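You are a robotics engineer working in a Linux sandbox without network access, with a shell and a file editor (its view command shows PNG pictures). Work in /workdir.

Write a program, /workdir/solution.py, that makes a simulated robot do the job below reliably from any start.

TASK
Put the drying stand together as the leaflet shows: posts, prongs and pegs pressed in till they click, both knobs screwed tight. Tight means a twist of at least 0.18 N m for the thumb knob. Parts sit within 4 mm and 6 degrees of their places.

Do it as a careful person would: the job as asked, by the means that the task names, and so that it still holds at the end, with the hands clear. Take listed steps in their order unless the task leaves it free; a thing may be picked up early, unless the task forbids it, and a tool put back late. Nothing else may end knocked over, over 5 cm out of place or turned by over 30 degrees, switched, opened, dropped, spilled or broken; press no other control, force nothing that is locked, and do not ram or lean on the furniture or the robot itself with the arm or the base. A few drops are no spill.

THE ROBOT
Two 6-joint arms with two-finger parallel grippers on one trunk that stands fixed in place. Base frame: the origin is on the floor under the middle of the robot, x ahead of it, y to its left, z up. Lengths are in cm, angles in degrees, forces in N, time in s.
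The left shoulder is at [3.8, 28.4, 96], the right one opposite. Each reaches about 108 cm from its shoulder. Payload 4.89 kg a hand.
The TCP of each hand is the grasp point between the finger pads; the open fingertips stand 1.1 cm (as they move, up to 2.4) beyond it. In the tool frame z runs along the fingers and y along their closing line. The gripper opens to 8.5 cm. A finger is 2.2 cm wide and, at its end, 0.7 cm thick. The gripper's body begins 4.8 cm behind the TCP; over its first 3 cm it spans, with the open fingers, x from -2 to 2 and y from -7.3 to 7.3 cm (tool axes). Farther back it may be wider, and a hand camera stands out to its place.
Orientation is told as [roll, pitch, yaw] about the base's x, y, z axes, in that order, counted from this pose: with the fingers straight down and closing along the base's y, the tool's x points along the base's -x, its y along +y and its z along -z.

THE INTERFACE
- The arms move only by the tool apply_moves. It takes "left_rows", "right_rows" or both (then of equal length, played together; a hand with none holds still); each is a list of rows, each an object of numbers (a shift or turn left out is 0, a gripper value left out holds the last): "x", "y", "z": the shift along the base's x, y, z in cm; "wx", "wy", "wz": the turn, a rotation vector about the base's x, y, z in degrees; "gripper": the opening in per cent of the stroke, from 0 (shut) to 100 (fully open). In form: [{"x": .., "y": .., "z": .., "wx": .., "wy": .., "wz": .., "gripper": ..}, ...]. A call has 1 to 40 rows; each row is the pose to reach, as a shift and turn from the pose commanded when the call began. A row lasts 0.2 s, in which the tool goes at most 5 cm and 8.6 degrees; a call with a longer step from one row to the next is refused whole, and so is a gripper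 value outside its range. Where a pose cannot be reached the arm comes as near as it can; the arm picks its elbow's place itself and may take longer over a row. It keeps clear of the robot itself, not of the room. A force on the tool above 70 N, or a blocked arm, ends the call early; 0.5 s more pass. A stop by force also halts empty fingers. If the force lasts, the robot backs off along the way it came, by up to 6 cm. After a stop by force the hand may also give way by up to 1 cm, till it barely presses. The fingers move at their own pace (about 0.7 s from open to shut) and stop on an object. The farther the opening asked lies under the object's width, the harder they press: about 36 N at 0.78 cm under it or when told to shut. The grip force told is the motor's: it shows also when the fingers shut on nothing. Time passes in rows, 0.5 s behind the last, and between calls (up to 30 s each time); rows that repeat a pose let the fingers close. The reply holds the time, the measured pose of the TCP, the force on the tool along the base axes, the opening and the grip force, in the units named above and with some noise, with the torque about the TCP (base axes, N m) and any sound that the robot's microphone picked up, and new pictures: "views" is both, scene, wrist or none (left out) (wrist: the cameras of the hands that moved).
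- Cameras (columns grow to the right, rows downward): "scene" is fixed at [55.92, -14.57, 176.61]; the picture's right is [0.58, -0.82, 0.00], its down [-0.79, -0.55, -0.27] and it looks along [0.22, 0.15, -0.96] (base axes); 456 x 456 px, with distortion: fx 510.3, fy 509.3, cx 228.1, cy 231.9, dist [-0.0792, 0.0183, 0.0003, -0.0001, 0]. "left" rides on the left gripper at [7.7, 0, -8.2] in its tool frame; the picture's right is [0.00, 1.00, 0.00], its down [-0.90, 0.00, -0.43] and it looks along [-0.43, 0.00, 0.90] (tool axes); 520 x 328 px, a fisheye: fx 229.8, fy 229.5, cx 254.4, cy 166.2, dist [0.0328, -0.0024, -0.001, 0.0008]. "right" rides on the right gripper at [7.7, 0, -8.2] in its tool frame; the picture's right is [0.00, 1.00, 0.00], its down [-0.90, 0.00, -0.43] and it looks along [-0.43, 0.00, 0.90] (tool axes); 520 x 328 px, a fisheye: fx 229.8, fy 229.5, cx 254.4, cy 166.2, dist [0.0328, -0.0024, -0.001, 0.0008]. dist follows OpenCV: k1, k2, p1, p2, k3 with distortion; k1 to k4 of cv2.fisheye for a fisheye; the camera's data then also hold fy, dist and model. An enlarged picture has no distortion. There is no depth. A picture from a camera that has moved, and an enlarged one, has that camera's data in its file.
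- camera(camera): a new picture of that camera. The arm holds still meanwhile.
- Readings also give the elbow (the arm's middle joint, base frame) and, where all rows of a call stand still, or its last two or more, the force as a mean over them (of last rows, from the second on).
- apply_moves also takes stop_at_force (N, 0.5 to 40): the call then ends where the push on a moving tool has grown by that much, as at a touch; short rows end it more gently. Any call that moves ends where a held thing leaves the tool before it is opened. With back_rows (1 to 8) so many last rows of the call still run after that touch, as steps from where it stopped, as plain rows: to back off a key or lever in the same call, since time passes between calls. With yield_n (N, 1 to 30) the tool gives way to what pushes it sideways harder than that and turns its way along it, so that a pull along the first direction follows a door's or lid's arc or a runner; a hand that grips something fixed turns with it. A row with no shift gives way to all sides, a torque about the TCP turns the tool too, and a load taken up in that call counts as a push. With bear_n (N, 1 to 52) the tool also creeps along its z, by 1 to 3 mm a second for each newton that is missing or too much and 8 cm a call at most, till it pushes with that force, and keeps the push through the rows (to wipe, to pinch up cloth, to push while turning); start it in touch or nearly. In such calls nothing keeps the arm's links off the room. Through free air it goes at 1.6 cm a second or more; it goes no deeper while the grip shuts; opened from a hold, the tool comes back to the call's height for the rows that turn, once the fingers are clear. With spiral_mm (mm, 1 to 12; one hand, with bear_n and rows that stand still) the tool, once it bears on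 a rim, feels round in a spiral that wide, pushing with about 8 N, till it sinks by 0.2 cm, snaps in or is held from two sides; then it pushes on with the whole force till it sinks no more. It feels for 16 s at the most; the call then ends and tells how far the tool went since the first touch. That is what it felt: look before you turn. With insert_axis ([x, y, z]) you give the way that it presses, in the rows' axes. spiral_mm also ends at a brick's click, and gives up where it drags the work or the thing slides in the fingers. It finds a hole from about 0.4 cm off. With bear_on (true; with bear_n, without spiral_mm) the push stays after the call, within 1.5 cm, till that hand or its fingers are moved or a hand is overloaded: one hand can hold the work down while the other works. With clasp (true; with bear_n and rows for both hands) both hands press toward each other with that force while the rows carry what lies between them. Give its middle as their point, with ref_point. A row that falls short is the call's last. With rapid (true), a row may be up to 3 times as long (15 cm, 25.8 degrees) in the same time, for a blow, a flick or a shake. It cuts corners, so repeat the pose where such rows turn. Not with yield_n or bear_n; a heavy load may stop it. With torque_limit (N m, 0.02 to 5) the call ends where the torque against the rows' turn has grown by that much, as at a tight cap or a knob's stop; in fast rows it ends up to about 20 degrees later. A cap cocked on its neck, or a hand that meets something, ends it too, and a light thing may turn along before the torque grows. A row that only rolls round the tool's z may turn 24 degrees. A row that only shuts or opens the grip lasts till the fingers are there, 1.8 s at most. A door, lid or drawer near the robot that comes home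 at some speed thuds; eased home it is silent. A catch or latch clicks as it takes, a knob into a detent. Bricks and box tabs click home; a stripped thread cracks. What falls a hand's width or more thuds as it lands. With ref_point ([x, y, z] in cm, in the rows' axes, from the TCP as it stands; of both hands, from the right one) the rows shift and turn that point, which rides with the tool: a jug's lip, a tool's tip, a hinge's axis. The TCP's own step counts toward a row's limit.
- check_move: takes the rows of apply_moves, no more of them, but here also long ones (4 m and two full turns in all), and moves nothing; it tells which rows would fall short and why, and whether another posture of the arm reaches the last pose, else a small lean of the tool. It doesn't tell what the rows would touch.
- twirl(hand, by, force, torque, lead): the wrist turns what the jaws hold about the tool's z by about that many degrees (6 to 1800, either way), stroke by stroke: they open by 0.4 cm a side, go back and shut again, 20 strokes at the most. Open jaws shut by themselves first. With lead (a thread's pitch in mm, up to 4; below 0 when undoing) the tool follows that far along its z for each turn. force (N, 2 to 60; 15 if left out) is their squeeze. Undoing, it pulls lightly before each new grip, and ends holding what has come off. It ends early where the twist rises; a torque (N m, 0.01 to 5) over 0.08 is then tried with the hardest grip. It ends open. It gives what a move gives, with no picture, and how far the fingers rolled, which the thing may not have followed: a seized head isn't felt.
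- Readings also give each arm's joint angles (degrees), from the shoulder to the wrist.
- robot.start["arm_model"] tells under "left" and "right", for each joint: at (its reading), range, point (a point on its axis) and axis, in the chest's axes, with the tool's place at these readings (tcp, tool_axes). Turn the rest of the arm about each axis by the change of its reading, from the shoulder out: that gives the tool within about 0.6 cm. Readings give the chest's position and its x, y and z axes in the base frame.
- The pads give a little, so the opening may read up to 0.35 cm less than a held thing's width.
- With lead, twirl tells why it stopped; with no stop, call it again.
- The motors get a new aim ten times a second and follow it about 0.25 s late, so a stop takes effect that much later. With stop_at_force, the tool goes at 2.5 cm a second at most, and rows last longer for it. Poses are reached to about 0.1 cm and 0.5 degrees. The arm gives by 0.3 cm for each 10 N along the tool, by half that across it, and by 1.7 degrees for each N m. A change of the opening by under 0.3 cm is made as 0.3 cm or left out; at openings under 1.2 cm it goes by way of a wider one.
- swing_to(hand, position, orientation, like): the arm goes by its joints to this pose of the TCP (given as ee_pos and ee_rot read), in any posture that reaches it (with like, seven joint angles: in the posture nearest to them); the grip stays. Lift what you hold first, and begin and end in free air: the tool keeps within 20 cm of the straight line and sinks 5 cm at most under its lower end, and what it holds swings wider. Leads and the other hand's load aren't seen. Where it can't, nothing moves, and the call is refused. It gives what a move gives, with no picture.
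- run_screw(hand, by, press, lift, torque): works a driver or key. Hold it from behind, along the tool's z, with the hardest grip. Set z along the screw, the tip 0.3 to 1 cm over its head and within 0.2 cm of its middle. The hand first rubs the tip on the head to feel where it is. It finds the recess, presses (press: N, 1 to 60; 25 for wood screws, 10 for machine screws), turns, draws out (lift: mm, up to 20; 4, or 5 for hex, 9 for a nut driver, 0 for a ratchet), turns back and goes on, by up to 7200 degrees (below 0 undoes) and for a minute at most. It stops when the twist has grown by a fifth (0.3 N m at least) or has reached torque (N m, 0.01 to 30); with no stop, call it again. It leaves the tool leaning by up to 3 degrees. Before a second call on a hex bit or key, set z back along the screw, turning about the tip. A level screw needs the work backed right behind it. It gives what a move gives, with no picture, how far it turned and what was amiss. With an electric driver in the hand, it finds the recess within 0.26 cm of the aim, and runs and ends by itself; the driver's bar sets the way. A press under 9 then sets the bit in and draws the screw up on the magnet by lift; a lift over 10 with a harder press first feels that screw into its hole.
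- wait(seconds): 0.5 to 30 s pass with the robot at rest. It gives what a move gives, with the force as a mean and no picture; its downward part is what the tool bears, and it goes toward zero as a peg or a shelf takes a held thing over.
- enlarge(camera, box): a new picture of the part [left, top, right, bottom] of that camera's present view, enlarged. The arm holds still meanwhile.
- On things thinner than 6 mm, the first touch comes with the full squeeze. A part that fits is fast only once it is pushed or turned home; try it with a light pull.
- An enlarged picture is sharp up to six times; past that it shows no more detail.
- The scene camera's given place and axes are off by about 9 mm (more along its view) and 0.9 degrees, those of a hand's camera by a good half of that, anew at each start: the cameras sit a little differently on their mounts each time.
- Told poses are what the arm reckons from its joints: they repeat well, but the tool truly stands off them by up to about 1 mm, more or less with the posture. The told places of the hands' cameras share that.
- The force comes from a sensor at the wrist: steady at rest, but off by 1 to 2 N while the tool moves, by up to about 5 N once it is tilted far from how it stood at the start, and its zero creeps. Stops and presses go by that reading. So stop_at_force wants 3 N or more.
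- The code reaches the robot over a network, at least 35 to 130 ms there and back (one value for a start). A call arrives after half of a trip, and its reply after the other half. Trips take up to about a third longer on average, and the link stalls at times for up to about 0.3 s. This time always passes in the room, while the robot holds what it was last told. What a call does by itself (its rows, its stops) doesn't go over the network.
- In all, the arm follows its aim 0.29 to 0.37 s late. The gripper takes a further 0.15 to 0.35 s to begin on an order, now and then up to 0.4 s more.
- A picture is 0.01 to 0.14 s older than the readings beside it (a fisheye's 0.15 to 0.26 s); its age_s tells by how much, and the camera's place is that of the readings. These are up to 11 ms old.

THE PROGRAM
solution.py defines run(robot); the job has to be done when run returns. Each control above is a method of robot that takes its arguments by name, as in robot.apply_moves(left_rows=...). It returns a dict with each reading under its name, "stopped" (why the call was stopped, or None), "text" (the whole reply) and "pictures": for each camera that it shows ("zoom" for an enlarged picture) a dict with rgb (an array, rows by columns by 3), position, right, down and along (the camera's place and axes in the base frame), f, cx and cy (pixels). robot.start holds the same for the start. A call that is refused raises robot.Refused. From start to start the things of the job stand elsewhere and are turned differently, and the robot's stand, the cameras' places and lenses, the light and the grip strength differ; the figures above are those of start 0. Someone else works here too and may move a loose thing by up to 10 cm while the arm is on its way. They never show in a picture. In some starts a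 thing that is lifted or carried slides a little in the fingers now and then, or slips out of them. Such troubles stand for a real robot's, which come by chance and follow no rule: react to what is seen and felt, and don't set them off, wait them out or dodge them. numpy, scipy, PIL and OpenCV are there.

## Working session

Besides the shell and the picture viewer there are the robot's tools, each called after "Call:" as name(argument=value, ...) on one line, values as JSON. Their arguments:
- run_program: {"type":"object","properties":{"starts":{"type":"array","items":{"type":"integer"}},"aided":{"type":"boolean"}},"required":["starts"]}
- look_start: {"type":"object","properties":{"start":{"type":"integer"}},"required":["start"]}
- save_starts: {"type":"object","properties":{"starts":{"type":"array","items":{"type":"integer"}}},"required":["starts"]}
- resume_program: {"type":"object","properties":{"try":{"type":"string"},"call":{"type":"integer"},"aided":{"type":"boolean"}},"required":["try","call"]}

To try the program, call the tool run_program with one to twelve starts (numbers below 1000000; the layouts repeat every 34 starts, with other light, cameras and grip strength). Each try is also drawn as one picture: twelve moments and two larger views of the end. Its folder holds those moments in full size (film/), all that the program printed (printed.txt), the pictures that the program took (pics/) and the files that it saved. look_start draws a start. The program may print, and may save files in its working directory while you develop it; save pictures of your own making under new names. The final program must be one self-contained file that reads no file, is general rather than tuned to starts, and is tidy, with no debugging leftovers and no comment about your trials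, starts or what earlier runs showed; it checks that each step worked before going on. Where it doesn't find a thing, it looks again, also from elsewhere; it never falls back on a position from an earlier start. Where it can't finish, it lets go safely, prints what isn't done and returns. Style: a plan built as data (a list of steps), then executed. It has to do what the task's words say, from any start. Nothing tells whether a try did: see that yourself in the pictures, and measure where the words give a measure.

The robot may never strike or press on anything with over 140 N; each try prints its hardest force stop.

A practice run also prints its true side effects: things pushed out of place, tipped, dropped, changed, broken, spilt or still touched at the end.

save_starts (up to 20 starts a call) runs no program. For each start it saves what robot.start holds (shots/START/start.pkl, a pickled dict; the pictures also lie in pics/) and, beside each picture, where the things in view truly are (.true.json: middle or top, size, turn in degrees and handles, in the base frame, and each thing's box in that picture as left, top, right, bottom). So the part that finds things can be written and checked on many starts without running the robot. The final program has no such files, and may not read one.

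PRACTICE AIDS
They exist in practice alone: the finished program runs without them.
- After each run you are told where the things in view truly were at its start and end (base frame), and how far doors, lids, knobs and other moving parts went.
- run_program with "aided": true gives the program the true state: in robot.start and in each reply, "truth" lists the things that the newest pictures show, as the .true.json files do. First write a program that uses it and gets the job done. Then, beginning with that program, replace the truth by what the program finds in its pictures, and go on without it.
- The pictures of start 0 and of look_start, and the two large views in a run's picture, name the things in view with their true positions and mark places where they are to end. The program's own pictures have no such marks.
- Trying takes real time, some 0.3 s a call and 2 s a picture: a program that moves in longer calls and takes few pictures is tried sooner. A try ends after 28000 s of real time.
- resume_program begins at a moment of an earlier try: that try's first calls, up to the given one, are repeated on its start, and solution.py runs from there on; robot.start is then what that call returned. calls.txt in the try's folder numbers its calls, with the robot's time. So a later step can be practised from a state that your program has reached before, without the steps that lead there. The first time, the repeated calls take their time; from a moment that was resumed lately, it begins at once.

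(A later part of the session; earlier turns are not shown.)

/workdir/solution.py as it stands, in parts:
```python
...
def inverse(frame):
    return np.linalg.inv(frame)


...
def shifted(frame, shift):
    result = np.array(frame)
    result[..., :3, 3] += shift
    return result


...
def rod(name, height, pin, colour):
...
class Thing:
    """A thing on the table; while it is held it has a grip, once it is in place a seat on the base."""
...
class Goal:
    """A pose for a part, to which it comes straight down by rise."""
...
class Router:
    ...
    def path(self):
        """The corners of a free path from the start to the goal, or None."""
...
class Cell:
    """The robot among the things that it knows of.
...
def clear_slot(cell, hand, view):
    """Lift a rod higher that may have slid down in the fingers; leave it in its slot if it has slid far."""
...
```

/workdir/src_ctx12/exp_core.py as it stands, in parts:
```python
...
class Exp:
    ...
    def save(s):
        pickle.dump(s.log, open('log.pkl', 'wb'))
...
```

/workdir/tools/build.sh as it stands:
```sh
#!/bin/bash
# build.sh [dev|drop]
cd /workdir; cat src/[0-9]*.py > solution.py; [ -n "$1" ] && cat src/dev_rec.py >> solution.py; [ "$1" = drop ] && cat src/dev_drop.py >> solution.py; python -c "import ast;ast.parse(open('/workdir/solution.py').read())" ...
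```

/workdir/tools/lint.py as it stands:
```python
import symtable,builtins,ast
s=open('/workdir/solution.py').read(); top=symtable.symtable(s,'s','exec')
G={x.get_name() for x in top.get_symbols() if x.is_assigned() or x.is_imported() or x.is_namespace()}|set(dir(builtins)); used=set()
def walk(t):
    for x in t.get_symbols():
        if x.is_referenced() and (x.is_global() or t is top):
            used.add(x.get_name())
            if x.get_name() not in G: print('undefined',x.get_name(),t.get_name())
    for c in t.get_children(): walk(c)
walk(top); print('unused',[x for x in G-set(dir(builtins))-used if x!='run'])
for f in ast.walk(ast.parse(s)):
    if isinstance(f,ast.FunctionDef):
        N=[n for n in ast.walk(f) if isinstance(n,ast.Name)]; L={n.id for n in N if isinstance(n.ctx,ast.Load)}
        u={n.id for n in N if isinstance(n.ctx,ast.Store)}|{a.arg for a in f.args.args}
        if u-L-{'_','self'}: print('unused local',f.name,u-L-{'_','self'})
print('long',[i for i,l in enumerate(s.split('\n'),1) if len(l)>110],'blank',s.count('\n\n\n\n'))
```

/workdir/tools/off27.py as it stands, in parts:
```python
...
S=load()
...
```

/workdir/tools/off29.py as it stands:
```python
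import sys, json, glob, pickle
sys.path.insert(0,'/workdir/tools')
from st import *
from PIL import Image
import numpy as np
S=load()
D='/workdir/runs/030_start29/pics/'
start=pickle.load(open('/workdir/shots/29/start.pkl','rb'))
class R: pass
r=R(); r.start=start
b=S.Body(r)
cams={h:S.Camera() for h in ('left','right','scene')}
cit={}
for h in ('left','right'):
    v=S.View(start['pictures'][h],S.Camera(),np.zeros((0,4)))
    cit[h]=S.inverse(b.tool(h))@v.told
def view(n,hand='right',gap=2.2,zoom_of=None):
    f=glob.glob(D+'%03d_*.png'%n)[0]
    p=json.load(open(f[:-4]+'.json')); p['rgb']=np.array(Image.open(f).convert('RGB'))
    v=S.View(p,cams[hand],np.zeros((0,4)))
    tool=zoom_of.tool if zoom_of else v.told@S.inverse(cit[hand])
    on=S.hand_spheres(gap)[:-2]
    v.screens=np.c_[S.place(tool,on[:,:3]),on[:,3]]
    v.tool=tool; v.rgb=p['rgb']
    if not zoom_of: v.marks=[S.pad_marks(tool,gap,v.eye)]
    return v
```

View /workdir/pics/sheet.png

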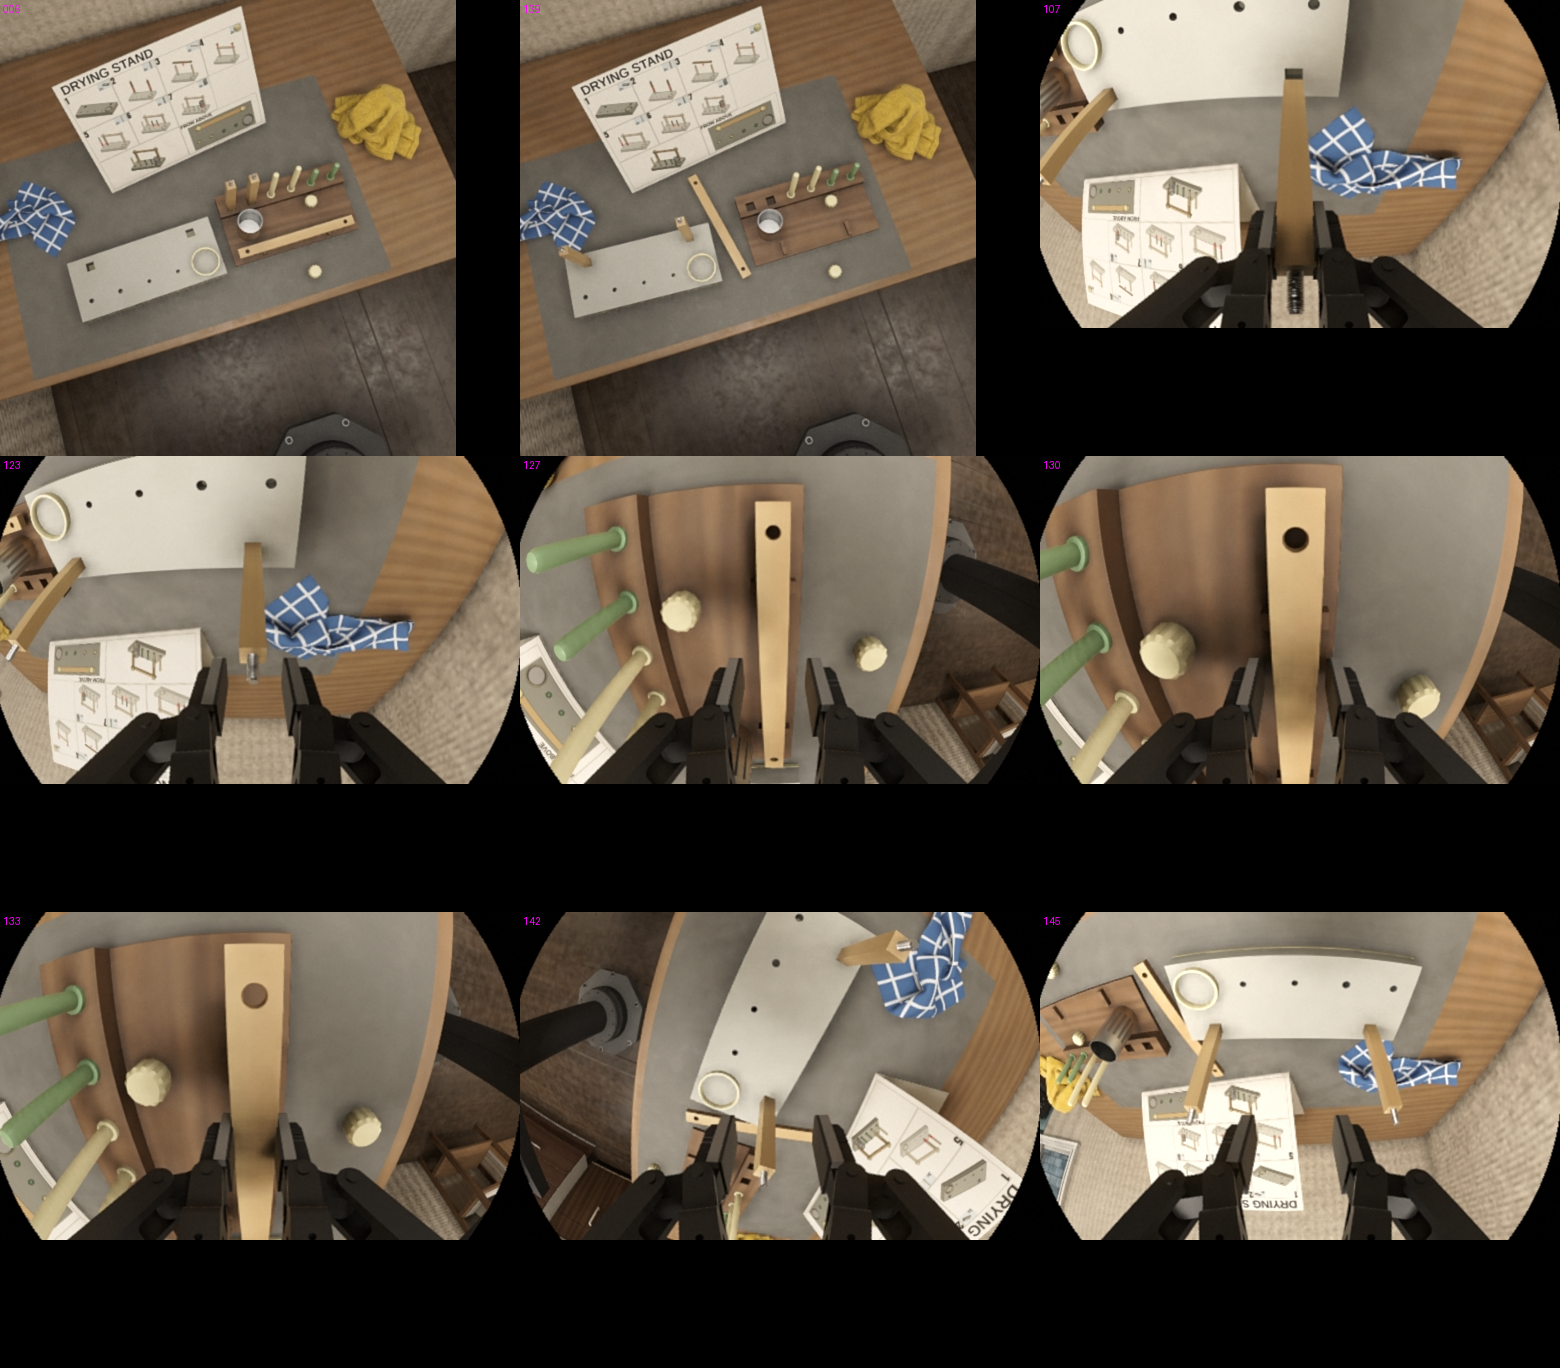

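```bash
cd /workdir; tools/build.sh; python tools/lint.py; cat >> /tmp/g.py <<'EOF'
from types import SimpleNamespace as N
for touch,v in ((None,v2),('touch',v2),(None,v1)):
    calls=[]
    class B:
        aim={'left':v.tool}
        def shift(s,h,d,**k): calls.append(('shift',np.round(d,1).tolist())); return touch
        def line(s,h,g,**k): calls.append(('line',(g-v.tool)[:3,3].round(1).tolist()))
        def look(s,h): return v
        def tool(s,h): return v.tool
        def gap(s,h): return 1.8
        def relax(s,h): pass
        def grip(s,h,g): calls.append(('grip',g))
    cell=S.Cell.__new__(S.Cell); cell.body=B(); rod=S.Thing(S.POST,v.tool@S.inverse(grip),grip)
    cell.things=[rod]; cell.held={'left':rod}; cell.lost=[]; cell.way_out=6*S.UP
    cell.taken_from=S.Goal(S.shifted(rod.pose,-3.16*S.UP),S.LIFT)
    try: S.clear_slot(cell,'left',v)
    except S.Trouble as t: calls.append(str(t))
    print('MOCK',touch,calls,cell.taken_from is None)
EOF
python /tmp/g.py | grep -E "MOCK|Error|line "; python /tmp/d2.py | grep '   n' | head -3; diff runs/030_start24/solution.py solution.py
```

```text
2527 solution.py
unused ['RIDGE_TOP', 'rectangle']
unused local press_home {'step'}
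long [] blank 0
MOCK None [('shift', [-0.0, -0.0, -1.2]), ('line', [0.0, 0.0, 1.2])] False
MOCK touch [('shift', [-0.0, -0.0, -1.2]), ('grip', 3.1), ('shift', [0.0, 0.0, 6.0]), 'the post has slid to the very fingertips'] True
MOCK None [] False
   n 16 base(79.32,20.83,73.90 y-91.6 t0.4)
   n 12 base(79.27,20.82,73.87 y-91.6 t0.3)
   n 12 base(79.27,20.83,73.87 y-91.6 t0.2)
263a264,265
> STAND = Shape("base", BASE.solids + [solid.at(pose((*at, BASE_TOP - SOCKET_DEPTH))) for at in SOCKETS
>                                      for solid in (POST.solids[0], *STUD.solids)], holes=BASE.holes[2:])
1438a1441
>             self.taken_from = None
1949a1953,1975
> def shows_top(rod, view):
>     """Whether the top end of a held rod is seen between the fingers."""
>     shaft = rod.shape.solids[0]
>     front = unit(place(inverse(rod.pose), view.eye) * (1, 1, 0)) * rod.shape.width / 2
>     heights = shaft.corners[:, 2].max() - np.linspace(0.3, 1.5, 7)
>     hues = view.sample(view.hues, view.pixels(place(rod.pose, front + heights[:, None] * UP)))
>     return likeness(hues, shaft.colour).mean() > 0.15
> 
> 
> def clear_slot(cell, hand, view):
>     """Lift a rod higher that may have slid down in the fingers; leave it in its slot if it has slid far."""
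>     body, rod, margin = cell.body, cell.held[hand], 1.2
>     higher = shifted(body.aim[hand], margin * UP)
>     if shows_top(rod, view):
>         if (rod.pose - cell.taken_from.frame)[2, 3] > LIFT - 0.6:
>             return
>     elif body.shift(hand, -margin * UP, step=0.13, stop_at_force=TOUCH):
>         cell.forget(let_go(cell, hand))
>         raise Trouble(f"the {rod.shape.name} has slid to the very fingertips")
>     body.line(hand, higher, step=0.4, stop_at_force=15)
>     refit_load(cell, hand, [body.look(hand)])
> 
> 
1959c1985,1988
<     refit_load(cell, hand, [cell.body.look(hand)])
---
>     view = cell.body.look(hand)
>     refit_load(cell, hand, [view])
>     if part.shape in RODS and lean(cell.taken_from.frame) < 5:
>         clear_slot(cell, hand, view)
2045c2074,2078
<     _, frame, _ = hover(cell, hand, goal)
---
>     _, frame, (wide, _) = hover(cell, hand, goal)
>     for board in cell.all(BOARD) if goal is cell.taken_from else []:
>         if is_gone(cell, board, wide):
>             cell.forget(board)
>             raise Trouble("the board is not where it was")
2057c2090
<     for goal in itertools.chain([cell.taken_from], spots):
---
>     for goal in filter(None, itertools.chain([cell.taken_from], spots)):
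2134a2168,2178
> def sight_studs(cell, wide, close):
>     """The base's pose as the posts' tops show it, if the close view has a stud in it."""
>     stand = Thing(STAND, cell.base.pose)
>     others = [thing for thing in cell.things if thing.seat is None and thing is not cell.base]
>     if (visible_outline(stand, close, others).colours == "steel").sum() > 6:
>         loose = (0.4, 0.4, 0.3, 0.7, 0.7, 0.7)
>         if refine({stand: loose}, [wide, close], others, (0.4, 0.25, 0.15, 0.1))[stand] > SURE:
>             return stand.pose
>     return cell.base.pose
> 
> 
2147c2191,2192
<     square_up(cell, hand, base.pose @ seat)
---
>     frame = (sight_studs(cell, wide, close) if step.shape is RAIL else base.pose) @ seat
>     square_up(cell, hand, frame)
2149c2194
<     return visit, base.pose @ seat
---
>     return visit, frame
2182c2227
<     """Lower the held part past the rim of its seat, trying round about in small steps."""
---
>     """Lower the held part past the rim of its seat, trying round about; each attempt in other directions."""
2186c2231
<     points = itertools.cycle(place(frame, play * TRIAL_OFFSETS))
---
>     points = itertools.cycle(place(frame @ yawed(60 * (cell.attempts - 1)), play * TRIAL_OFFSETS))
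```

Call:
run_program(starts=[340,343,346,349,352,355,358,361,363,333,335,338])

```text
start 340: the program ran to its end; ended at 1225 s after 546 calls; force stops 0; side effects: none; picture: runs/032_start340/film.png
truly, at the start (base frame, cm): drying stand base middle [81.4, 21.4, 76.1], turned -91.0 degrees; cloth rail middle [76.2, -16.5, 76.4], turned -90.0 degrees; chopstick holder middle [82.3, -2.0, 79.2], turned 1.0 degrees; wooden post middle [87.7, -4.0, 84.3], turned -90.0 degrees; thumb knob middle [70.6, -14.7, 75.0], turned -93.0 degrees; wooden post middle [87.7, -9.0, 84.3], turned -90.0 degrees; thumb knob middle [80.2, -14.7, 75.8], turned 178.0 degrees; bottle prong middle [87.7, -14.0, 82.6], turned 180.0 degrees; bottle prong middle [87.7, -19.0, 82.6], turned -180.0 degrees; glass peg middle [87.7, -24.0, 79.8], turned -180.0 degrees; glass peg middle [87.7, -29.0, 79.8], turned -180.0 degrees; parts board middle [82.5, -16.5, 75.3], turned -90.0 degrees; yellow t-shirt middle [98.6, -45.8, 77.2], its own corners (two of the hem, then the upper outer ends) [[97.9, -37.9, 74.1], [98.8, -45.1, 74.1], [88.6, -50.7, 74.1], [106.1, -40.3, 74.1]], the middle of its top edge [96.1, -54.2, 74.5], 20% lying open
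truly, at the end (base frame, cm): drying stand base middle [81.4, 21.4, 76.1], turned -91.0 degrees; cloth rail middle [86.1, 21.2, 92.4], turned -91.0 degrees; chopstick holder middle [78.2, 8.3, 81.8], turned 15.0 degrees; wooden post middle [85.9, 9.3, 84.3], turned 179.0 degrees; thumb knob middle [85.9, 9.3, 94.0], turned 76.0 degrees; wooden post middle [86.2, 33.3, 84.3], turned -91.0 degrees; thumb knob middle [86.2, 33.3, 94.0], turned -52.0 degrees; bottle prong middle [78.6, 35.2, 83.4], turned -140.0 degrees; bottle prong middle [78.5, 28.4, 83.4], turned -151.0 degrees; glass peg middle [78.4, 14.8, 80.6], turned -151.0 degrees; glass peg middle [78.4, 21.6, 80.6], turned -171.0 degrees
The drying stand is put together.

start 343: the program ran to its end; ended at 1108 s after 484 calls; force stops 0; side effects: none; picture: runs/032_start343/film.png
truly, at the start (base frame, cm): drying stand base middle [81.3, 27.8, 76.1], turned -91.0 degrees; cloth rail middle [76.2, -6.5, 76.4], turned -90.0 degrees; chopstick holder middle [81.3, 3.5, 79.2], turned 180.0 degrees; wooden post middle [87.7, 6.0, 84.3], turned -90.0 degrees; thumb knob middle [65.3, -5.2, 75.0], turned -4.0 degrees; wooden post middle [87.7, 1.0, 84.3], turned -90.0 degrees; thumb knob middle [69.2, -10.8, 75.0], turned 60.0 degrees; bottle prong middle [87.7, -4.0, 82.6], turned 180.0 degrees; bottle prong middle [87.7, -9.0, 82.6], turned 180.0 degrees; glass peg middle [87.7, -14.0, 79.8], turned 180.0 degrees; glass peg middle [87.7, -19.0, 79.8], turned 180.0 degrees; parts board middle [82.5, -6.5, 75.3], turned -90.0 degrees
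truly, at the end (base frame, cm): drying stand base middle [81.2, 27.8, 76.1], turned -91.0 degrees; cloth rail middle [85.9, 27.7, 92.4], turned -91.0 degrees; chopstick holder middle [78.0, 14.7, 81.8], turned -175.0 degrees; wooden post middle [85.7, 15.7, 84.3], turned -1.0 degrees; thumb knob middle [86.0, 39.7, 94.0], turned -178.0 degrees; wooden post middle [86.0, 39.7, 84.3], turned -91.0 degrees; thumb knob middle [85.7, 15.7, 94.0], turned -126.0 degrees; bottle prong middle [78.5, 41.6, 83.4], turned -151.0 degrees; bottle prong middle [78.4, 34.8, 83.4], turned -151.0 degrees; glass peg middle [78.3, 28.1, 80.6], turned -150.0 degrees; glass peg middle [78.2, 21.3, 80.6], turned -161.0 degrees
The drying stand is put together.

start 346: the program ran to its end; ended at 1248 s after 569 calls; force stops 0; side effects: none; picture: runs/032_start346/film.png
truly, at the start (base frame, cm): drying stand base middle [81.6, 27.0, 76.1], turned 3.0 degrees; cloth rail middle [76.2, -11.5, 76.4], turned -90.0 degrees; chopstick holder middle [81.3, -1.5, 79.2], turned 180.0 degrees; wooden post middle [87.7, 1.0, 84.3], turned -90.0 degrees; thumb knob middle [71.3, -18.9, 75.0], turned 46.0 degrees; wooden post middle [87.7, -4.0, 84.3], turned -90.0 degrees; thumb knob middle [80.3, -13.6, 75.8], turned -105.0 degrees; bottle prong middle [87.7, -9.0, 82.6], turned 180.0 degrees; bottle prong middle [87.7, -14.0, 82.6], turned 180.0 degrees; glass peg middle [87.7, -19.0, 79.8], turned 180.0 degrees; glass peg middle [87.7, -24.0, 79.8], turned 180.0 degrees; parts board middle [82.5, -11.5, 75.3], turned -90.0 degrees; yellow t-shirt middle [98.5, -40.8, 77.2], its own corners (two of the hem, then the upper outer ends) [[97.9, -32.9, 74.1],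 [98.8, -40.2, 74.1], [88.6, -45.7, 74.1], [106.1, -35.4, 74.1]], the middle of its top edge [96.1, -49.2, 74.5], 20% lying open
truly, at the end (base frame, cm): drying stand base middle [81.5, 27.1, 76.1], turned 2.0 degrees; cloth rail middle [81.4, 31.7, 92.4], turned 2.0 degrees; chopstick holder middle [94.9, 24.5, 81.8], turned -114.0 degrees; wooden post middle [93.3, 32.1, 84.3], turned 3.0 degrees; thumb knob middle [93.3, 32.1, 94.0], turned 127.0 degrees; wooden post middle [69.4, 31.1, 84.3], turned -87.0 degrees; thumb knob middle [69.4, 31.1, 94.0], turned 75.0 degrees; bottle prong middle [67.9, 23.5, 83.4], turned -158.0 degrees; bottle prong middle [74.7, 23.8, 83.4], turned -158.0 degrees; glass peg middle [81.5, 24.0, 80.7], turned -58.0 degrees; glass peg middle [88.3, 24.3, 80.7], turned -148.0 degrees
The drying stand is put together.

start 349: the program ran to its end; ended at 1187 s after 545 calls; force stops 0; side effects: none; picture: runs/032_start349/film.png
truly, at the start (base frame, cm): drying stand base middle [77.1, 26.5, 76.1], turned -82.0 degrees; cloth rail middle [70.8, -15.4, 75.1], turned 103.0 degrees; chopstick holder middle [81.3, -1.5, 79.2], turned 180.0 degrees; wooden post middle [87.7, 1.0, 84.3], turned -90.0 degrees; thumb knob middle [79.6, -14.4, 75.8], turned -17.0 degrees; wooden post middle [87.7, -4.0, 84.3], turned -90.0 degrees; thumb knob middle [82.5, -8.0, 75.8], turned 98.0 degrees; bottle prong middle [87.7, -9.0, 82.6], turned 180.0 degrees; bottle prong middle [87.7, -14.0, 82.6], turned 180.0 degrees; glass peg middle [87.7, -19.0, 79.8], turned 180.0 degrees; glass peg middle [87.7, -24.0, 79.8], turned 180.0 degrees; parts board middle [82.5, -11.5, 75.3], turned -90.0 degrees
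truly, at the end (base frame, cm): drying stand base middle [76.7, 26.3, 76.1], turned -81.0 degrees; cloth rail middle [81.3, 27.0, 92.4], turned 99.0 degrees; chopstick holder middle [75.9, 12.8, 81.8], turned -169.0 degrees; wooden post middle [83.2, 15.2, 84.3], turned 9.0 degrees; thumb knob middle [83.2, 15.2, 94.0], turned 120.0 degrees; wooden post middle [79.4, 38.9, 84.3], turned -81.0 degrees; thumb knob middle [79.4, 38.9, 94.0], turned 43.0 degrees; bottle prong middle [71.6, 39.5, 83.4], turned -151.0 degrees; bottle prong middle [72.7, 32.8, 83.4], turned -151.0 degrees; glass peg middle [74.8, 19.3, 80.7], turned -161.0 degrees; glass peg middle [73.7, 26.1, 80.7], turned -161.0 degrees
The drying stand is put together.

start 352: the program ran to its end; ended at 1155 s after 516 calls; force stops 0; side effects: none; picture: runs/032_start352/film.png
truly, at the start (base frame, cm): drying stand base middle [81.9, 29.6, 76.1], turned -98.0 degrees; cloth rail middle [67.2, -10.1, 74.6], turned 88.0 degrees; chopstick holder middle [81.3, 3.5, 79.2], turned 180.0 degrees; wooden post middle [87.7, 6.0, 84.3], turned -90.0 degrees; thumb knob middle [72.1, -19.7, 75.0], turned -7.0 degrees; wooden post middle [87.7, 1.0, 84.3], turned -90.0 degrees; thumb knob middle [83.7, -21.5, 75.8], turned -75.0 degrees; bottle prong middle [87.7, -4.0, 82.6], turned 180.0 degrees; bottle prong middle [87.7, -9.0, 82.6], turned 180.0 degrees; glass peg middle [87.7, -14.0, 79.8], turned 180.0 degrees; glass peg middle [87.7, -19.0, 79.8], turned 180.0 degrees; parts board middle [82.5, -6.5, 75.3], turned -90.0 degrees; yellow t-shirt middle [98.5, -35.8, 77.2], its own corners (two of the hem, then the upper outer ends) [[97.9, -27.9, 74.1], [98.8, -35.2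, 74.1], [88.6, -40.7, 74.1], [106.1, -30.4, 74.1]], the middle of its top edge [96.1, -44.2, 74.5], 20% lying open
truly, at the end (base frame, cm): drying stand base middle [81.9, 29.4, 76.1], turned -98.0 degrees; cloth rail middle [86.6, 28.8, 92.4], turned -98.0 degrees; chopstick holder middle [77.1, 16.9, 81.8], turned -169.0 degrees; wooden post middle [84.8, 16.9, 84.3], turned -8.0 degrees; thumb knob middle [84.8, 16.9, 94.0], turned 99.0 degrees; wooden post middle [88.2, 40.7, 84.3], turned -98.0 degrees; thumb knob middle [88.2, 40.7, 94.0], turned 6.0 degrees; bottle prong middle [80.9, 43.5, 83.4], turned -145.0 degrees; bottle prong middle [79.9, 36.8, 83.4], turned -157.0 degrees; glass peg middle [79.0, 30.1, 80.7], turned -148.0 degrees; glass peg middle [78.1, 23.3, 80.6], turned -158.0 degrees
The drying stand is put together.

start 355: the program ran to its end; ended at 1387 s after 634 calls; force stops 0; side effects: none; picture: runs/032_start355/film.png
truly, at the start (base frame, cm): drying stand base middle [87.6, 14.0, 76.1], turned -94.0 degrees; cloth rail middle [81.2, -21.5, 76.4], turned -90.0 degrees; chopstick holder middle [86.3, -11.5, 79.2], turned 180.0 degrees; wooden post middle [92.7, -9.0, 84.3], turned -90.0 degrees; thumb knob middle [73.8, -29.4, 75.0], turned -75.0 degrees; wooden post middle [92.7, -14.0, 84.3], turned -90.0 degrees; thumb knob middle [88.2, -17.9, 75.8], turned -18.0 degrees; bottle prong middle [92.7, -19.0, 82.6], turned 180.0 degrees; bottle prong middle [92.7, -24.0, 82.6], turned 180.0 degrees; glass peg middle [92.7, -29.0, 79.8], turned 180.0 degrees; glass peg middle [92.7, -34.0, 79.8], turned 180.0 degrees
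truly, at the end (base frame, cm): drying stand base middle [87.4, 13.9, 76.1], turned -94.0 degrees; cloth rail middle [92.1, 13.7, 92.4], turned -94.0 degrees; chopstick holder middle [83.5, 0.9, 81.8], turned -165.0 degrees; wooden post middle [92.8, 25.6, 84.3], turned -94.0 degrees; thumb knob middle [91.2, 1.6, 94.0], turned -27.0 degrees; wooden post middle [91.2, 1.6, 84.3], turned 177.0 degrees; thumb knob middle [92.8, 25.6, 94.0], turned 46.0 degrees; bottle prong middle [84.9, 21.1, 83.4], turned -154.0 degrees; bottle prong middle [85.4, 27.9, 83.4], turned -144.0 degrees; glass peg middle [84.4, 14.3, 80.7], turned -134.0 degrees; glass peg middle [84.0, 7.5, 80.6], turned -154.0 degrees
The drying stand is put together.

start 358: the program ran to its end; ended at 1159 s after 505 calls; force stops 0; side effects: none; picture: runs/032_start358/film.png
truly, at the start (base frame, cm): drying stand base middle [79.3, 27.7, 76.1], turned 89.0 degrees; cloth rail middle [76.2, -11.5, 76.4], turned -90.0 degrees; chopstick holder middle [81.3, -1.5, 79.2], turned 180.0 degrees; wooden post middle [87.7, 1.0, 84.3], turned -90.0 degrees; thumb knob middle [82.8, -9.0, 75.8], turned 16.0 degrees; wooden post middle [87.7, -4.0, 84.3], turned -90.0 degrees; thumb knob middle [69.2, -6.2, 75.0], turned -65.0 degrees; bottle prong middle [87.7, -9.0, 82.6], turned 180.0 degrees; bottle prong middle [87.7, -14.0, 82.6], turned 180.0 degrees; glass peg middle [87.7, -19.0, 79.8], turned 180.0 degrees; glass peg middle [87.7, -24.0, 79.8], turned 180.0 degrees; parts board middle [82.5, -11.5, 75.3], turned -90.0 degrees
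truly, at the end (base frame, cm): drying stand base middle [79.1, 27.7, 76.1], turned 89.0 degrees; cloth rail middle [74.4, 27.8, 92.4], turned -91.0 degrees; chopstick holder middle [82.3, 40.8, 81.8], turned -25.0 degrees; wooden post middle [74.7, 39.7, 84.3], turned 0.0 degrees; thumb knob middle [74.3, 15.8, 94.0], turned 120.0 degrees; wooden post middle [74.3, 15.8, 84.3], turned -90.0 degrees; thumb knob middle [74.7, 39.7, 94.0], turned 130.0 degrees; bottle prong middle [81.9, 13.8, 83.4], turned -61.0 degrees; bottle prong middle [82.0, 20.6, 83.4], turned 99.0 degrees; glass peg middle [82.1, 27.5, 80.7], turned 99.0 degrees; glass peg middle [82.2, 34.3, 80.6], turned 89.0 degrees
The drying stand is put together.

start 361: the program ran to its end; ended at 1087 s after 474 calls; force stops 0; side effects: none; picture: runs/032_start361/film.png
truly, at the start (base frame, cm): drying stand base middle [83.5, 30.0, 76.1], turned -90.0 degrees; cloth rail middle [76.2, -6.5, 76.4], turned -90.0 degrees; chopstick holder middle [82.1, 8.3, 79.2], turned -85.0 degrees; wooden post middle [87.7, 6.0, 84.3], turned -90.0 degrees; thumb knob middle [71.2, -7.4, 75.0], turned -104.0 degrees; wooden post middle [87.7, 1.0, 84.3], turned -90.0 degrees; thumb knob middle [65.5, -6.7, 75.0], turned 25.0 degrees; bottle prong middle [87.7, -4.0, 82.6], turned 180.0 degrees; bottle prong middle [87.7, -9.0, 82.6], turned 180.0 degrees; glass peg middle [87.7, -14.0, 79.8], turned 180.0 degrees; glass peg middle [87.7, -19.0, 79.8], turned 180.0 degrees; parts board middle [82.5, -6.5, 75.3], turned -90.0 degrees
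truly, at the end (base frame, cm): drying stand base middle [83.4, 30.0, 76.1], turned -90.0 degrees; cloth rail middle [88.1, 30.0, 92.4], turned 90.0 degrees; chopstick holder middle [80.4, 16.8, 81.8], turned -81.0 degrees; wooden post middle [88.1, 18.0, 84.3], turned 0.0 degrees; thumb knob middle [88.0, 42.0, 94.0], turned 64.0 degrees; wooden post middle [88.0, 42.0, 84.3], turned -90.0 degrees; thumb knob middle [88.1, 18.0, 94.0], turned -168.0 degrees; bottle prong middle [80.4, 43.8, 83.4], turned -150.0 degrees; bottle prong middle [80.4, 37.0, 83.4], turned -150.0 degrees; glass peg middle [80.4, 30.2, 80.6], turned -150.0 degrees; glass peg middle [80.5, 23.4, 80.6], turned -160.0 degrees
The drying stand is put together.

start 363: the program ran to its end; ended at 1149 s after 528 calls; force stops 0; side effects: none; picture: runs/032_start363/film.png
truly, at the start (base frame, cm): drying stand base middle [81.0, 23.4, 76.1], turned -85.0 degrees; cloth rail middle [70.0, -9.9, 75.0], turned 103.0 degrees; chopstick holder middle [81.3, -1.5, 79.2], turned 180.0 degrees; wooden post middle [87.7, 1.0, 84.3], turned -90.0 degrees; thumb knob middle [79.9, -13.1, 75.8], turned -15.0 degrees; wooden post middle [87.7, -4.0, 84.3], turned -90.0 degrees; thumb knob middle [71.4, -27.8, 75.0], turned 6.0 degrees; bottle prong middle [87.7, -9.0, 82.6], turned 180.0 degrees; bottle prong middle [87.7, -14.0, 82.6], turned 180.0 degrees; glass peg middle [87.7, -19.0, 79.8], turned 180.0 degrees; glass peg middle [87.7, -24.0, 79.8], turned 180.0 degrees; yellow t-shirt middle [98.5, -40.8, 77.2], its own corners (two of the hem, then the upper outer ends) [[97.9, -32.9, 74.1], [98.8, -40.2, 74.1], [88.6, -45.7, 74.1], [106.1, -35.4, 74.1]], the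 middle of its top edge [96.1, -49.2, 74.5], 20% lying open; parts board middle [82.5, -11.5, 75.3], turned -90.0 degrees
truly, at the end (base frame, cm): drying stand base middle [81.1, 23.3, 76.1], turned -85.0 degrees; cloth rail middle [85.8, 23.7, 92.4], turned 95.0 degrees; chopstick holder middle [79.2, 10.0, 81.8], turned -174.0 degrees; wooden post middle [86.7, 11.8, 84.3], turned 5.0 degrees; thumb knob middle [86.7, 11.8, 94.0], turned 62.0 degrees; wooden post middle [84.7, 35.7, 84.3], turned -85.0 degrees; thumb knob middle [84.7, 35.7, 94.0], turned 156.0 degrees; bottle prong middle [77.0, 36.8, 83.4], turned -155.0 degrees; bottle prong middle [77.6, 30.1, 83.4], turned -146.0 degrees; glass peg middle [78.7, 16.5, 80.6], turned -155.0 degrees; glass peg middle [78.1, 23.3, 80.6], turned -166.0 degrees
The drying stand is put together.

start 333: the program ran to its end; ended at 1173 s after 529 calls; force stops 0; side effects: none; picture: runs/032_start333/film.png
truly, at the start (base frame, cm): drying stand base middle [80.8, 24.2, 76.1], turned 166.0 degrees; cloth rail middle [76.2, -6.5, 76.4], turned -90.0 degrees; chopstick holder middle [81.3, 3.5, 79.2], turned 180.0 degrees; wooden post middle [87.7, 6.0, 84.3], turned -90.0 degrees; thumb knob middle [68.8, -11.3, 75.0], turned -44.0 degrees; wooden post middle [87.7, 1.0, 84.3], turned -90.0 degrees; thumb knob middle [69.2, -2.7, 75.0], turned -76.0 degrees; bottle prong middle [87.7, -4.0, 82.6], turned 180.0 degrees; bottle prong middle [87.7, -9.0, 82.6], turned 180.0 degrees; glass peg middle [87.7, -14.0, 79.8], turned 180.0 degrees; glass peg middle [87.7, -19.0, 79.8], turned 180.0 degrees; parts board middle [82.5, -6.5, 75.3], turned -90.0 degrees
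truly, at the end (base frame, cm): drying stand base middle [80.8, 24.1, 76.1], turned 166.0 degrees; cloth rail middle [79.5, 19.7, 92.4], turned 166.0 degrees; chopstick holder middle [68.7, 30.1, 81.8], turned 153.0 degrees; wooden post middle [68.0, 22.6, 84.3], turned -14.0 degrees; thumb knob middle [68.0, 22.6, 94.0], turned 113.0 degrees; wooden post middle [91.3, 16.7, 84.3], turned -105.0 degrees; thumb knob middle [91.3, 16.7, 94.0], turned -27.0 degrees; bottle prong middle [94.9, 23.6, 83.4], turned 166.0 degrees; bottle prong middle [88.3, 25.3, 83.4], turned 176.0 degrees; glass peg middle [81.7, 26.9, 80.7], turned 176.0 degrees; glass peg middle [75.1, 28.6, 80.7], turned 176.0 degrees
The drying stand is put together.

start 335: the program ran to its end; ended at 1407 s after 616 calls; force stops 0; side effects: none; picture: runs/032_start335/film.png
truly, at the start (base frame, cm): drying stand base middle [79.0, 20.9, 76.1], turned -92.0 degrees; cloth rail middle [77.7, -30.2, 75.9], turned -90.0 degrees; chopstick holder middle [81.3, -6.5, 79.2], turned 180.0 degrees; wooden post middle [87.7, -4.0, 84.3], turned -90.0 degrees; thumb knob middle [68.7, -16.7, 75.0], turned -124.0 degrees; wooden post middle [87.7, -9.0, 84.3], turned -90.0 degrees; thumb knob middle [81.9, -32.7, 75.6], turned 91.0 degrees; bottle prong middle [87.7, -14.0, 82.6], turned 180.0 degrees; bottle prong middle [87.7, -19.0, 82.6], turned 180.0 degrees; glass peg middle [87.7, -24.0, 79.8], turned 180.0 degrees; glass peg middle [87.7, -29.0, 79.8], turned 180.0 degrees; parts board middle [82.5, -16.5, 75.3], turned -90.0 degrees; yellow t-shirt middle [98.5, -45.8, 77.2], its own corners (two of the hem, then the upper outer ends) [[97.9, -37.9, 74.1], [98.8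, -45.2, 74.1], [88.6, -50.7, 74.1], [106.1, -40.4, 74.1]], the middle of its top edge [96.1, -54.2, 74.5], 20% lying open
truly, at the end (base frame, cm): drying stand base middle [78.9, 20.8, 76.1], turned -92.0 degrees; cloth rail middle [83.6, 20.6, 92.4], turned -92.0 degrees; chopstick holder middle [75.4, 7.8, 81.8], turned -166.0 degrees; wooden post middle [83.0, 8.7, 84.3], turned 178.0 degrees; thumb knob middle [83.0, 8.7, 94.0], turned 47.0 degrees; wooden post middle [84.0, 32.7, 84.3], turned -92.0 degrees; thumb knob middle [84.0, 32.7, 94.0], turned -94.0 degrees; bottle prong middle [76.5, 34.8, 83.4], turned -143.0 degrees; bottle prong middle [76.2, 28.0, 83.4], turned -152.0 degrees; glass peg middle [75.6, 14.4, 80.6], turned -152.0 degrees; glass peg middle [75.9, 21.2, 80.7], turned -163.0 degrees
truly, parts that move: brown carton back bottom flap turns from 90 (shut) to 0 (open) degrees: 0 at the start, 0 to 0 on the way, 0 at the end; brown carton right bottom flap turns from 90 (shut) to 0 (open) degrees: -0 at the start, -0 to -0 on the way, -0 at the end; brown carton front bottom flap turns from 90 (shut) to 0 (open) degrees: 0 at the start, 0 to 0 on the way, 0 at the end
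The drying stand is put together.

start 338: the program ran to its end; ended at 1137 s after 510 calls; force stops 0; side effects: none; picture: runs/032_start338/film.png
truly, at the start (base frame, cm): drying stand base middle [79.2, 33.6, 76.1], turned -88.0 degrees; cloth rail middle [76.2, -1.5, 76.4], turned -90.0 degrees; chopstick holder middle [81.3, 8.5, 79.2], turned 180.0 degrees; wooden post middle [87.7, 11.0, 84.3], turned -90.0 degrees; thumb knob middle [67.4, -3.1, 75.0], turned -85.0 degrees; wooden post middle [87.7, 6.0, 84.3], turned -90.0 degrees; thumb knob middle [83.5, -7.7, 75.8], turned 49.0 degrees; bottle prong middle [87.7, 1.0, 82.6], turned 180.0 degrees; bottle prong middle [87.7, -4.0, 82.6], turned 180.0 degrees; glass peg middle [87.7, -9.0, 79.8], turned 180.0 degrees; glass peg middle [87.7, -14.0, 79.8], turned 180.0 degrees; parts board middle [82.5, -1.5, 75.3], turned -90.0 degrees; yellow t-shirt middle [98.5, -30.8, 77.2], its own corners (two of the hem, then the upper outer ends) [[97.9, -22.9, 74.1], [98.8, -30.2, 74.1], [88.6, -35.7, 74.1], [106.1, -25.4, 74.1]], the middle of its top edge [96.1, -39.2, 74.5], 20% lying open
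truly, at the end (base frame, cm): drying stand base middle [79.3, 33.7, 76.1], turned -88.0 degrees; cloth rail middle [83.8, 33.8, 92.4], turned -88.0 degrees; chopstick holder middle [76.8, 20.5, 81.8], turned -158.0 degrees; wooden post middle [84.3, 21.9, 84.3], turned 2.0 degrees; thumb knob middle [84.3, 21.9, 94.0], turned 92.0 degrees; wooden post middle [83.4, 45.9, 84.3], turned -88.0 degrees; thumb knob middle [83.4, 45.9, 94.0], turned -162.0 degrees; bottle prong middle [75.8, 47.4, 83.4], turned -148.0 degrees; bottle prong middle [76.0, 40.6, 83.4], turned -148.0 degrees; glass peg middle [76.3, 33.8, 80.7], turned -148.0 degrees; glass peg middle [76.5, 27.0, 80.7], turned -149.0 degrees
The drying stand is put together.
```

```bash
cd /workdir; cmp solution.py runs/032_start340/solution.py && echo same; python - <<'EOF'
import numpy as np,glob,os
E={340:((81.4,21.4,-91),[(86.1,21.2),(78.2,8.3),(85.9,9.3),(86.2,33.3),(78.6,35.2),(78.5,28.4),(78.4,14.8),(78.4,21.6)]),
343:((81.2,27.8,-91),[(85.9,27.7),(78.0,14.7),(85.7,15.7),(86.0,39.7),(78.5,41.6),(78.4,34.8),(78.3,28.1),(78.2,21.3)]),
346:((81.5,27.1,2),[(81.4,31.7),(94.9,24.5),(93.3,32.1),(69.4,31.1),(67.9,23.5),(74.7,23.8),(81.5,24.0),(88.3,24.3)]),
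349:((76.7,26.3,-81),[(81.3,27.0),(75.9,12.8),(83.2,15.2),(79.4,38.9),(71.6,39.5),(72.7,32.8),(74.8,19.3),(73.7,26.1)]),
352:((81.9,29.4,-98),[(86.6,28.8),(77.1,16.9),(84.8,16.9),(88.2,40.7),(80.9,43.5),(79.9,36.8),(79.0,30.1),(78.1,23.3)]),
355:((87.4,13.9,-94),[(92.1,13.7),(83.5,0.9),(92.8,25.6),(91.2,1.6),(84.9,21.1),(85.4,27.9),(84.4,14.3),(84.0,7.5)]),
358:((79.1,27.7,89),[(74.4,27.8),(82.3,40.8),(74.7,39.7),(74.3,15.8),(81.9,13.8),(82.0,20.6),(82.1,27.5),(82.2,34.3)]),
361:((83.4,30.0,-90),[(88.1,30.0),(80.4,16.8),(88.1,18.0),(88.0,42.0),(80.4,43.8),(80.4,37.0),(80.4,30.2),(80.5,23.4)]),
363:((81.1,23.3,-85),[(85.8,23.7),(79.2,10.0),(86.7,11.8),(84.7,35.7),(77.0,36.8),(77.6,30.1),(78.7,16.5),(78.1,23.3)]),
333:((80.8,24.1,166),[(79.5,19.7),(68.7,30.1),(68.0,22.6),(91.3,16.7),(94.9,23.6),(88.3,25.3),(81.7,26.9),(75.1,28.6)]),
335:((78.9,20.8,-92),[(83.6,20.6),(75.4,7.8),(83.0,8.7),(84.0,32.7),(76.5,34.8),(76.2,28.0),(75.6,14.4),(75.9,21.2)]),
338:((79.3,33.7,-88),[(83.8,33.8),(76.8,20.5),(84.3,21.9),(83.4,45.9),(75.8,47.4),(76.0,40.6),(76.3,33.8),(76.5,27.0)])}
P=np.array([(0,4.6),(13.2,-3),(12,4.6),(-12,4.6),(-13.8,-3),(-7,-3),(-.2,-3),(6.6,-3)])
for s,((x,y,a),Q) in E.items():
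    a=np.radians(a); R=np.array([[np.cos(a),-np.sin(a)],[np.sin(a),np.cos(a)]])
    L=(np.array(Q)-(x,y))@R; d=np.linalg.norm(L[:,None]-P,axis=2)
    pics=sorted(os.path.basename(p) for p in glob.glob('runs/032_start%d/pics/*.png'%s))
    print(s,'worst mm %.1f'%(10*d.min(1).max()),len(set(d.argmin(1))),'scene',[p[:3] for p in pics if 'scene' in p][2:],'zooms',[p[:3] for p in pics if 'zoom' in p])
from PIL import Image
ims=[]
for s in E:
    f=sorted(glob.glob('runs/032_start%d/film/*.png'%s))[-1]; ims.append(np.array(Image.open(f).convert('RGB').resize((456,456))))
Image.fromarray(np.vstack([np.hstack(ims[i:i+4]) for i in (0,4,8)])).save('pics/ends.png')
EOF
```

```text
same
340 worst mm 1.6 8 scene [] zooms ['080', '111', '141', '172', '324', '479', '506', '532', '561', '588']
343 worst mm 1.2 8 scene [] zooms ['079', '111', '141', '172', '294', '414', '439', '464', '492', '521']
346 worst mm 1.9 8 scene ['141', '190'] zooms ['079', '111', '160', '223', '372', '487', '516', '543', '573', '601']
349 worst mm 1.0 8 scene [] zooms ['080', '109', '139', '170', '290', '465', '492', '518', '545', '575']
352 worst mm 1.5 8 scene [] zooms ['080', '110', '141', '169', '323', '452', '477', '502', '530', '557']
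355 worst mm 1.6 8 scene ['075'] zooms ['097', '130', '164', '194', '377', '403', '567', '592', '620', '646', '675']
358 worst mm 1.0 8 scene ['439'] zooms ['079', '109', '139', '176', '296', '418', '456', '483', '516', '543']
361 worst mm 1.0 8 scene [] zooms ['080', '114', '143', '171', '290', '405', '432', '457', '486', '514']
363 worst mm 1.3 8 scene ['134'] zooms ['080', '107', '160', '196', '334', '448', '473', '502', '529', '557']
333 worst mm 2.0 8 scene [] zooms ['085', '115', '145', '174', '298', '455', '483', '511', '538', '565']
335 worst mm 1.6 8 scene ['178', '206', '234'] zooms ['084', '117', '148', '260', '287', '313', '430', '545', '571', '596', '623', '652']
338 worst mm 1.1 8 scene ['524'] zooms ['081', '109', '141', '172', '296', '421', '446', '470', '496', '548']
```

View /workdir/pics/ends.png

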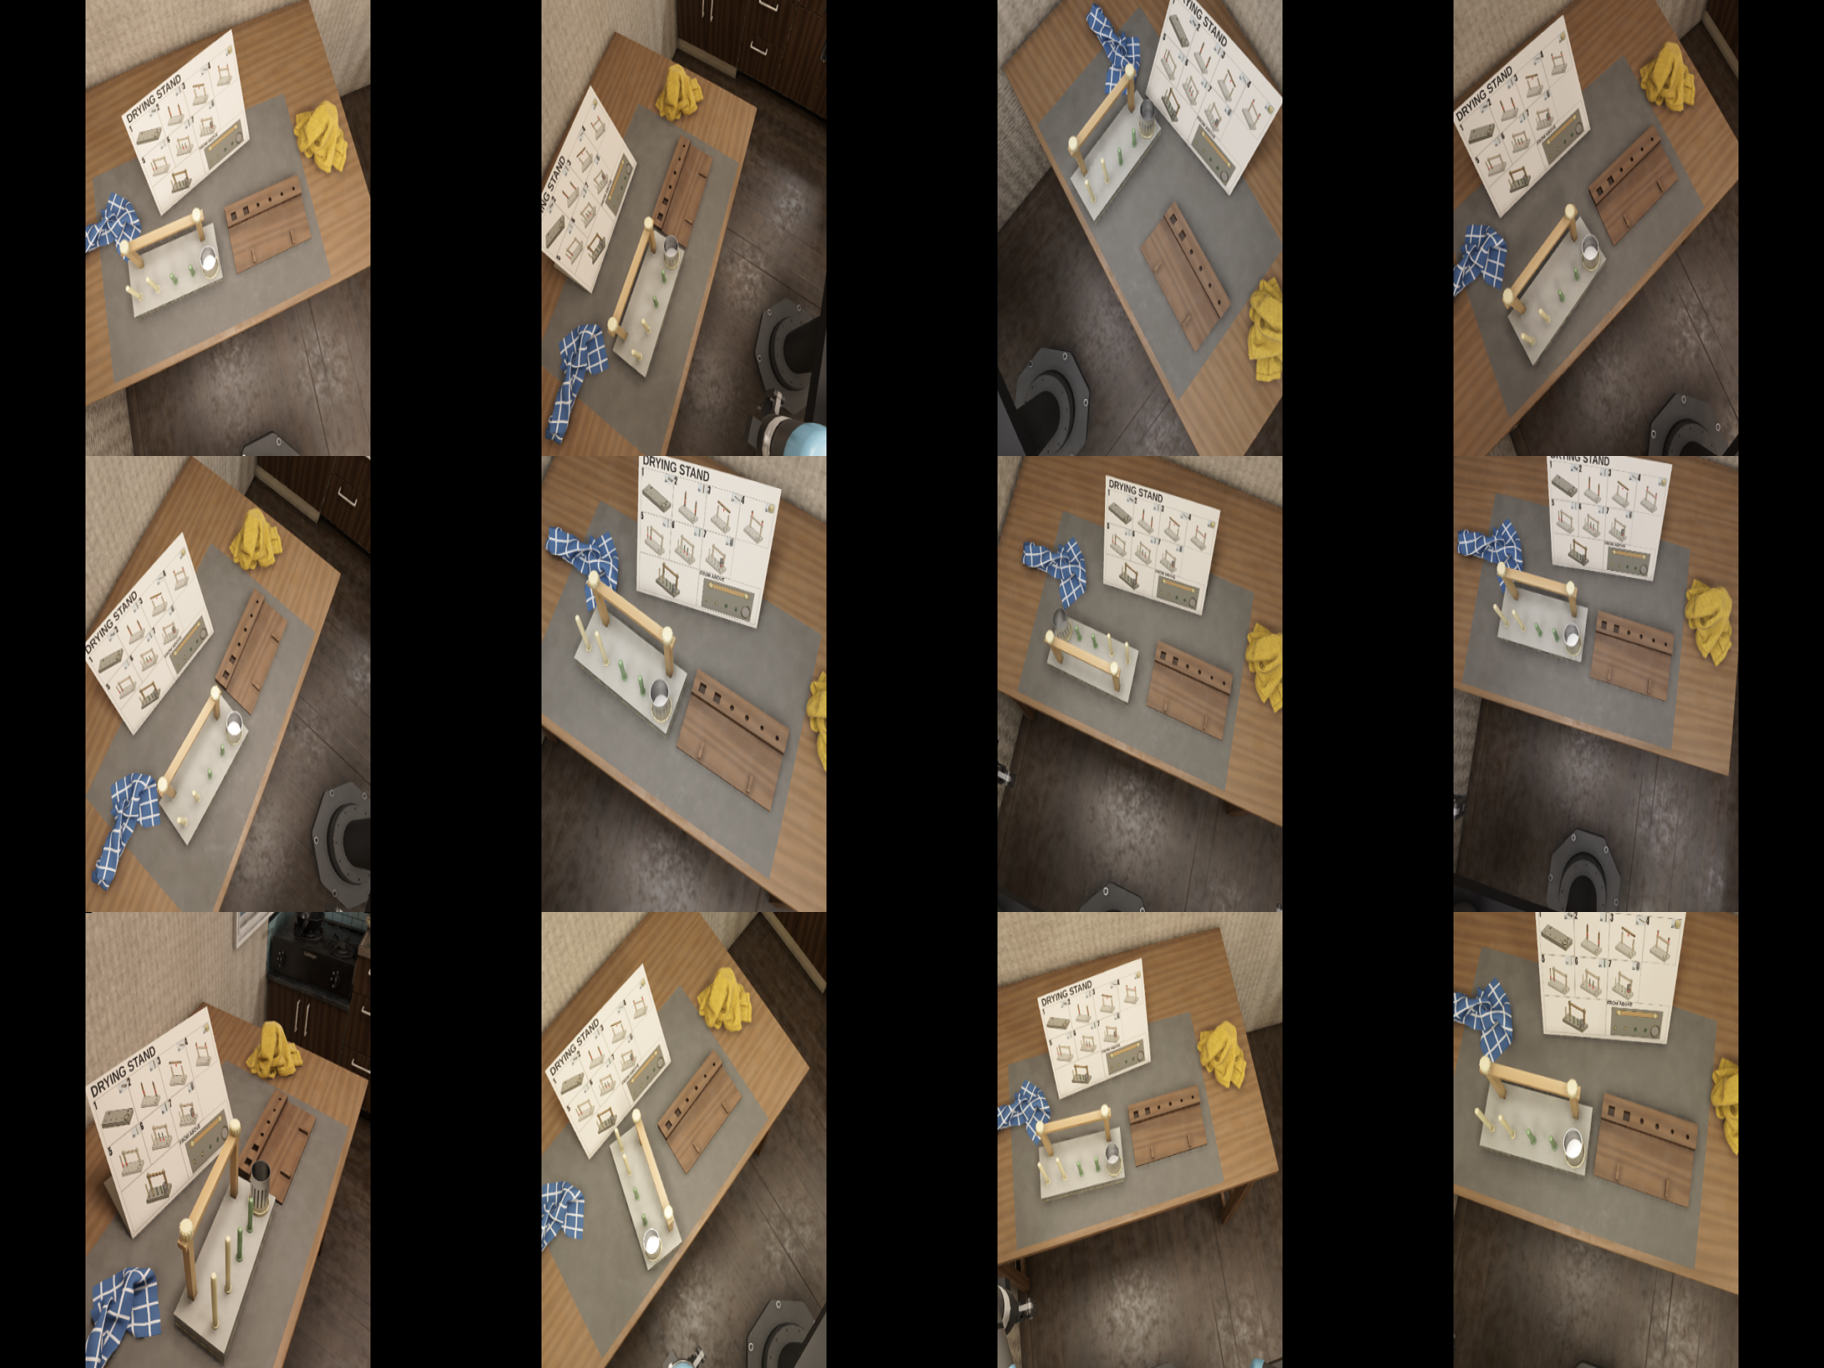

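```bash
cd /workdir; python - <<'EOF'
import numpy as np,glob,os
from PIL import Image,ImageDraw
def sheet(events,name):
    rows=[]
    for s,n in events:
        P=sorted(glob.glob('runs/032_start%d/pics/*.png'%s)); i=[k for k,p in enumerate(P) if os.path.basename(p).startswith('%03d_'%n)][0]
        first=[p for p in P if 'scene' in p][1]
        row=[]
        for p in (first,P[i-2],P[i-1],P[i]):
            im=Image.open(p).convert('RGB'); im=im.resize((int(im.width*340/im.height),340)) ; c=Image.new('RGB',(540 if len(row) in (1,2) else 340,340)); c.paste(im,(0,0))
            ImageDraw.Draw(c).text((4,4),'%d %s'%(s,os.path.basename(p)),fill=(255,0,255)); row.append(np.array(c))
        rows.append(np.hstack(row))
    Image.fromarray(np.vstack(rows)).save(name)
sheet([(346,141),(346,190),(355,75),(358,439),(363,134)],'pics/ev1.png')
sheet([(335,178),(335,206),(335,234),(338,524),(355,403)],'pics/ev2.png')
EOF
```

```text
(no output)
```

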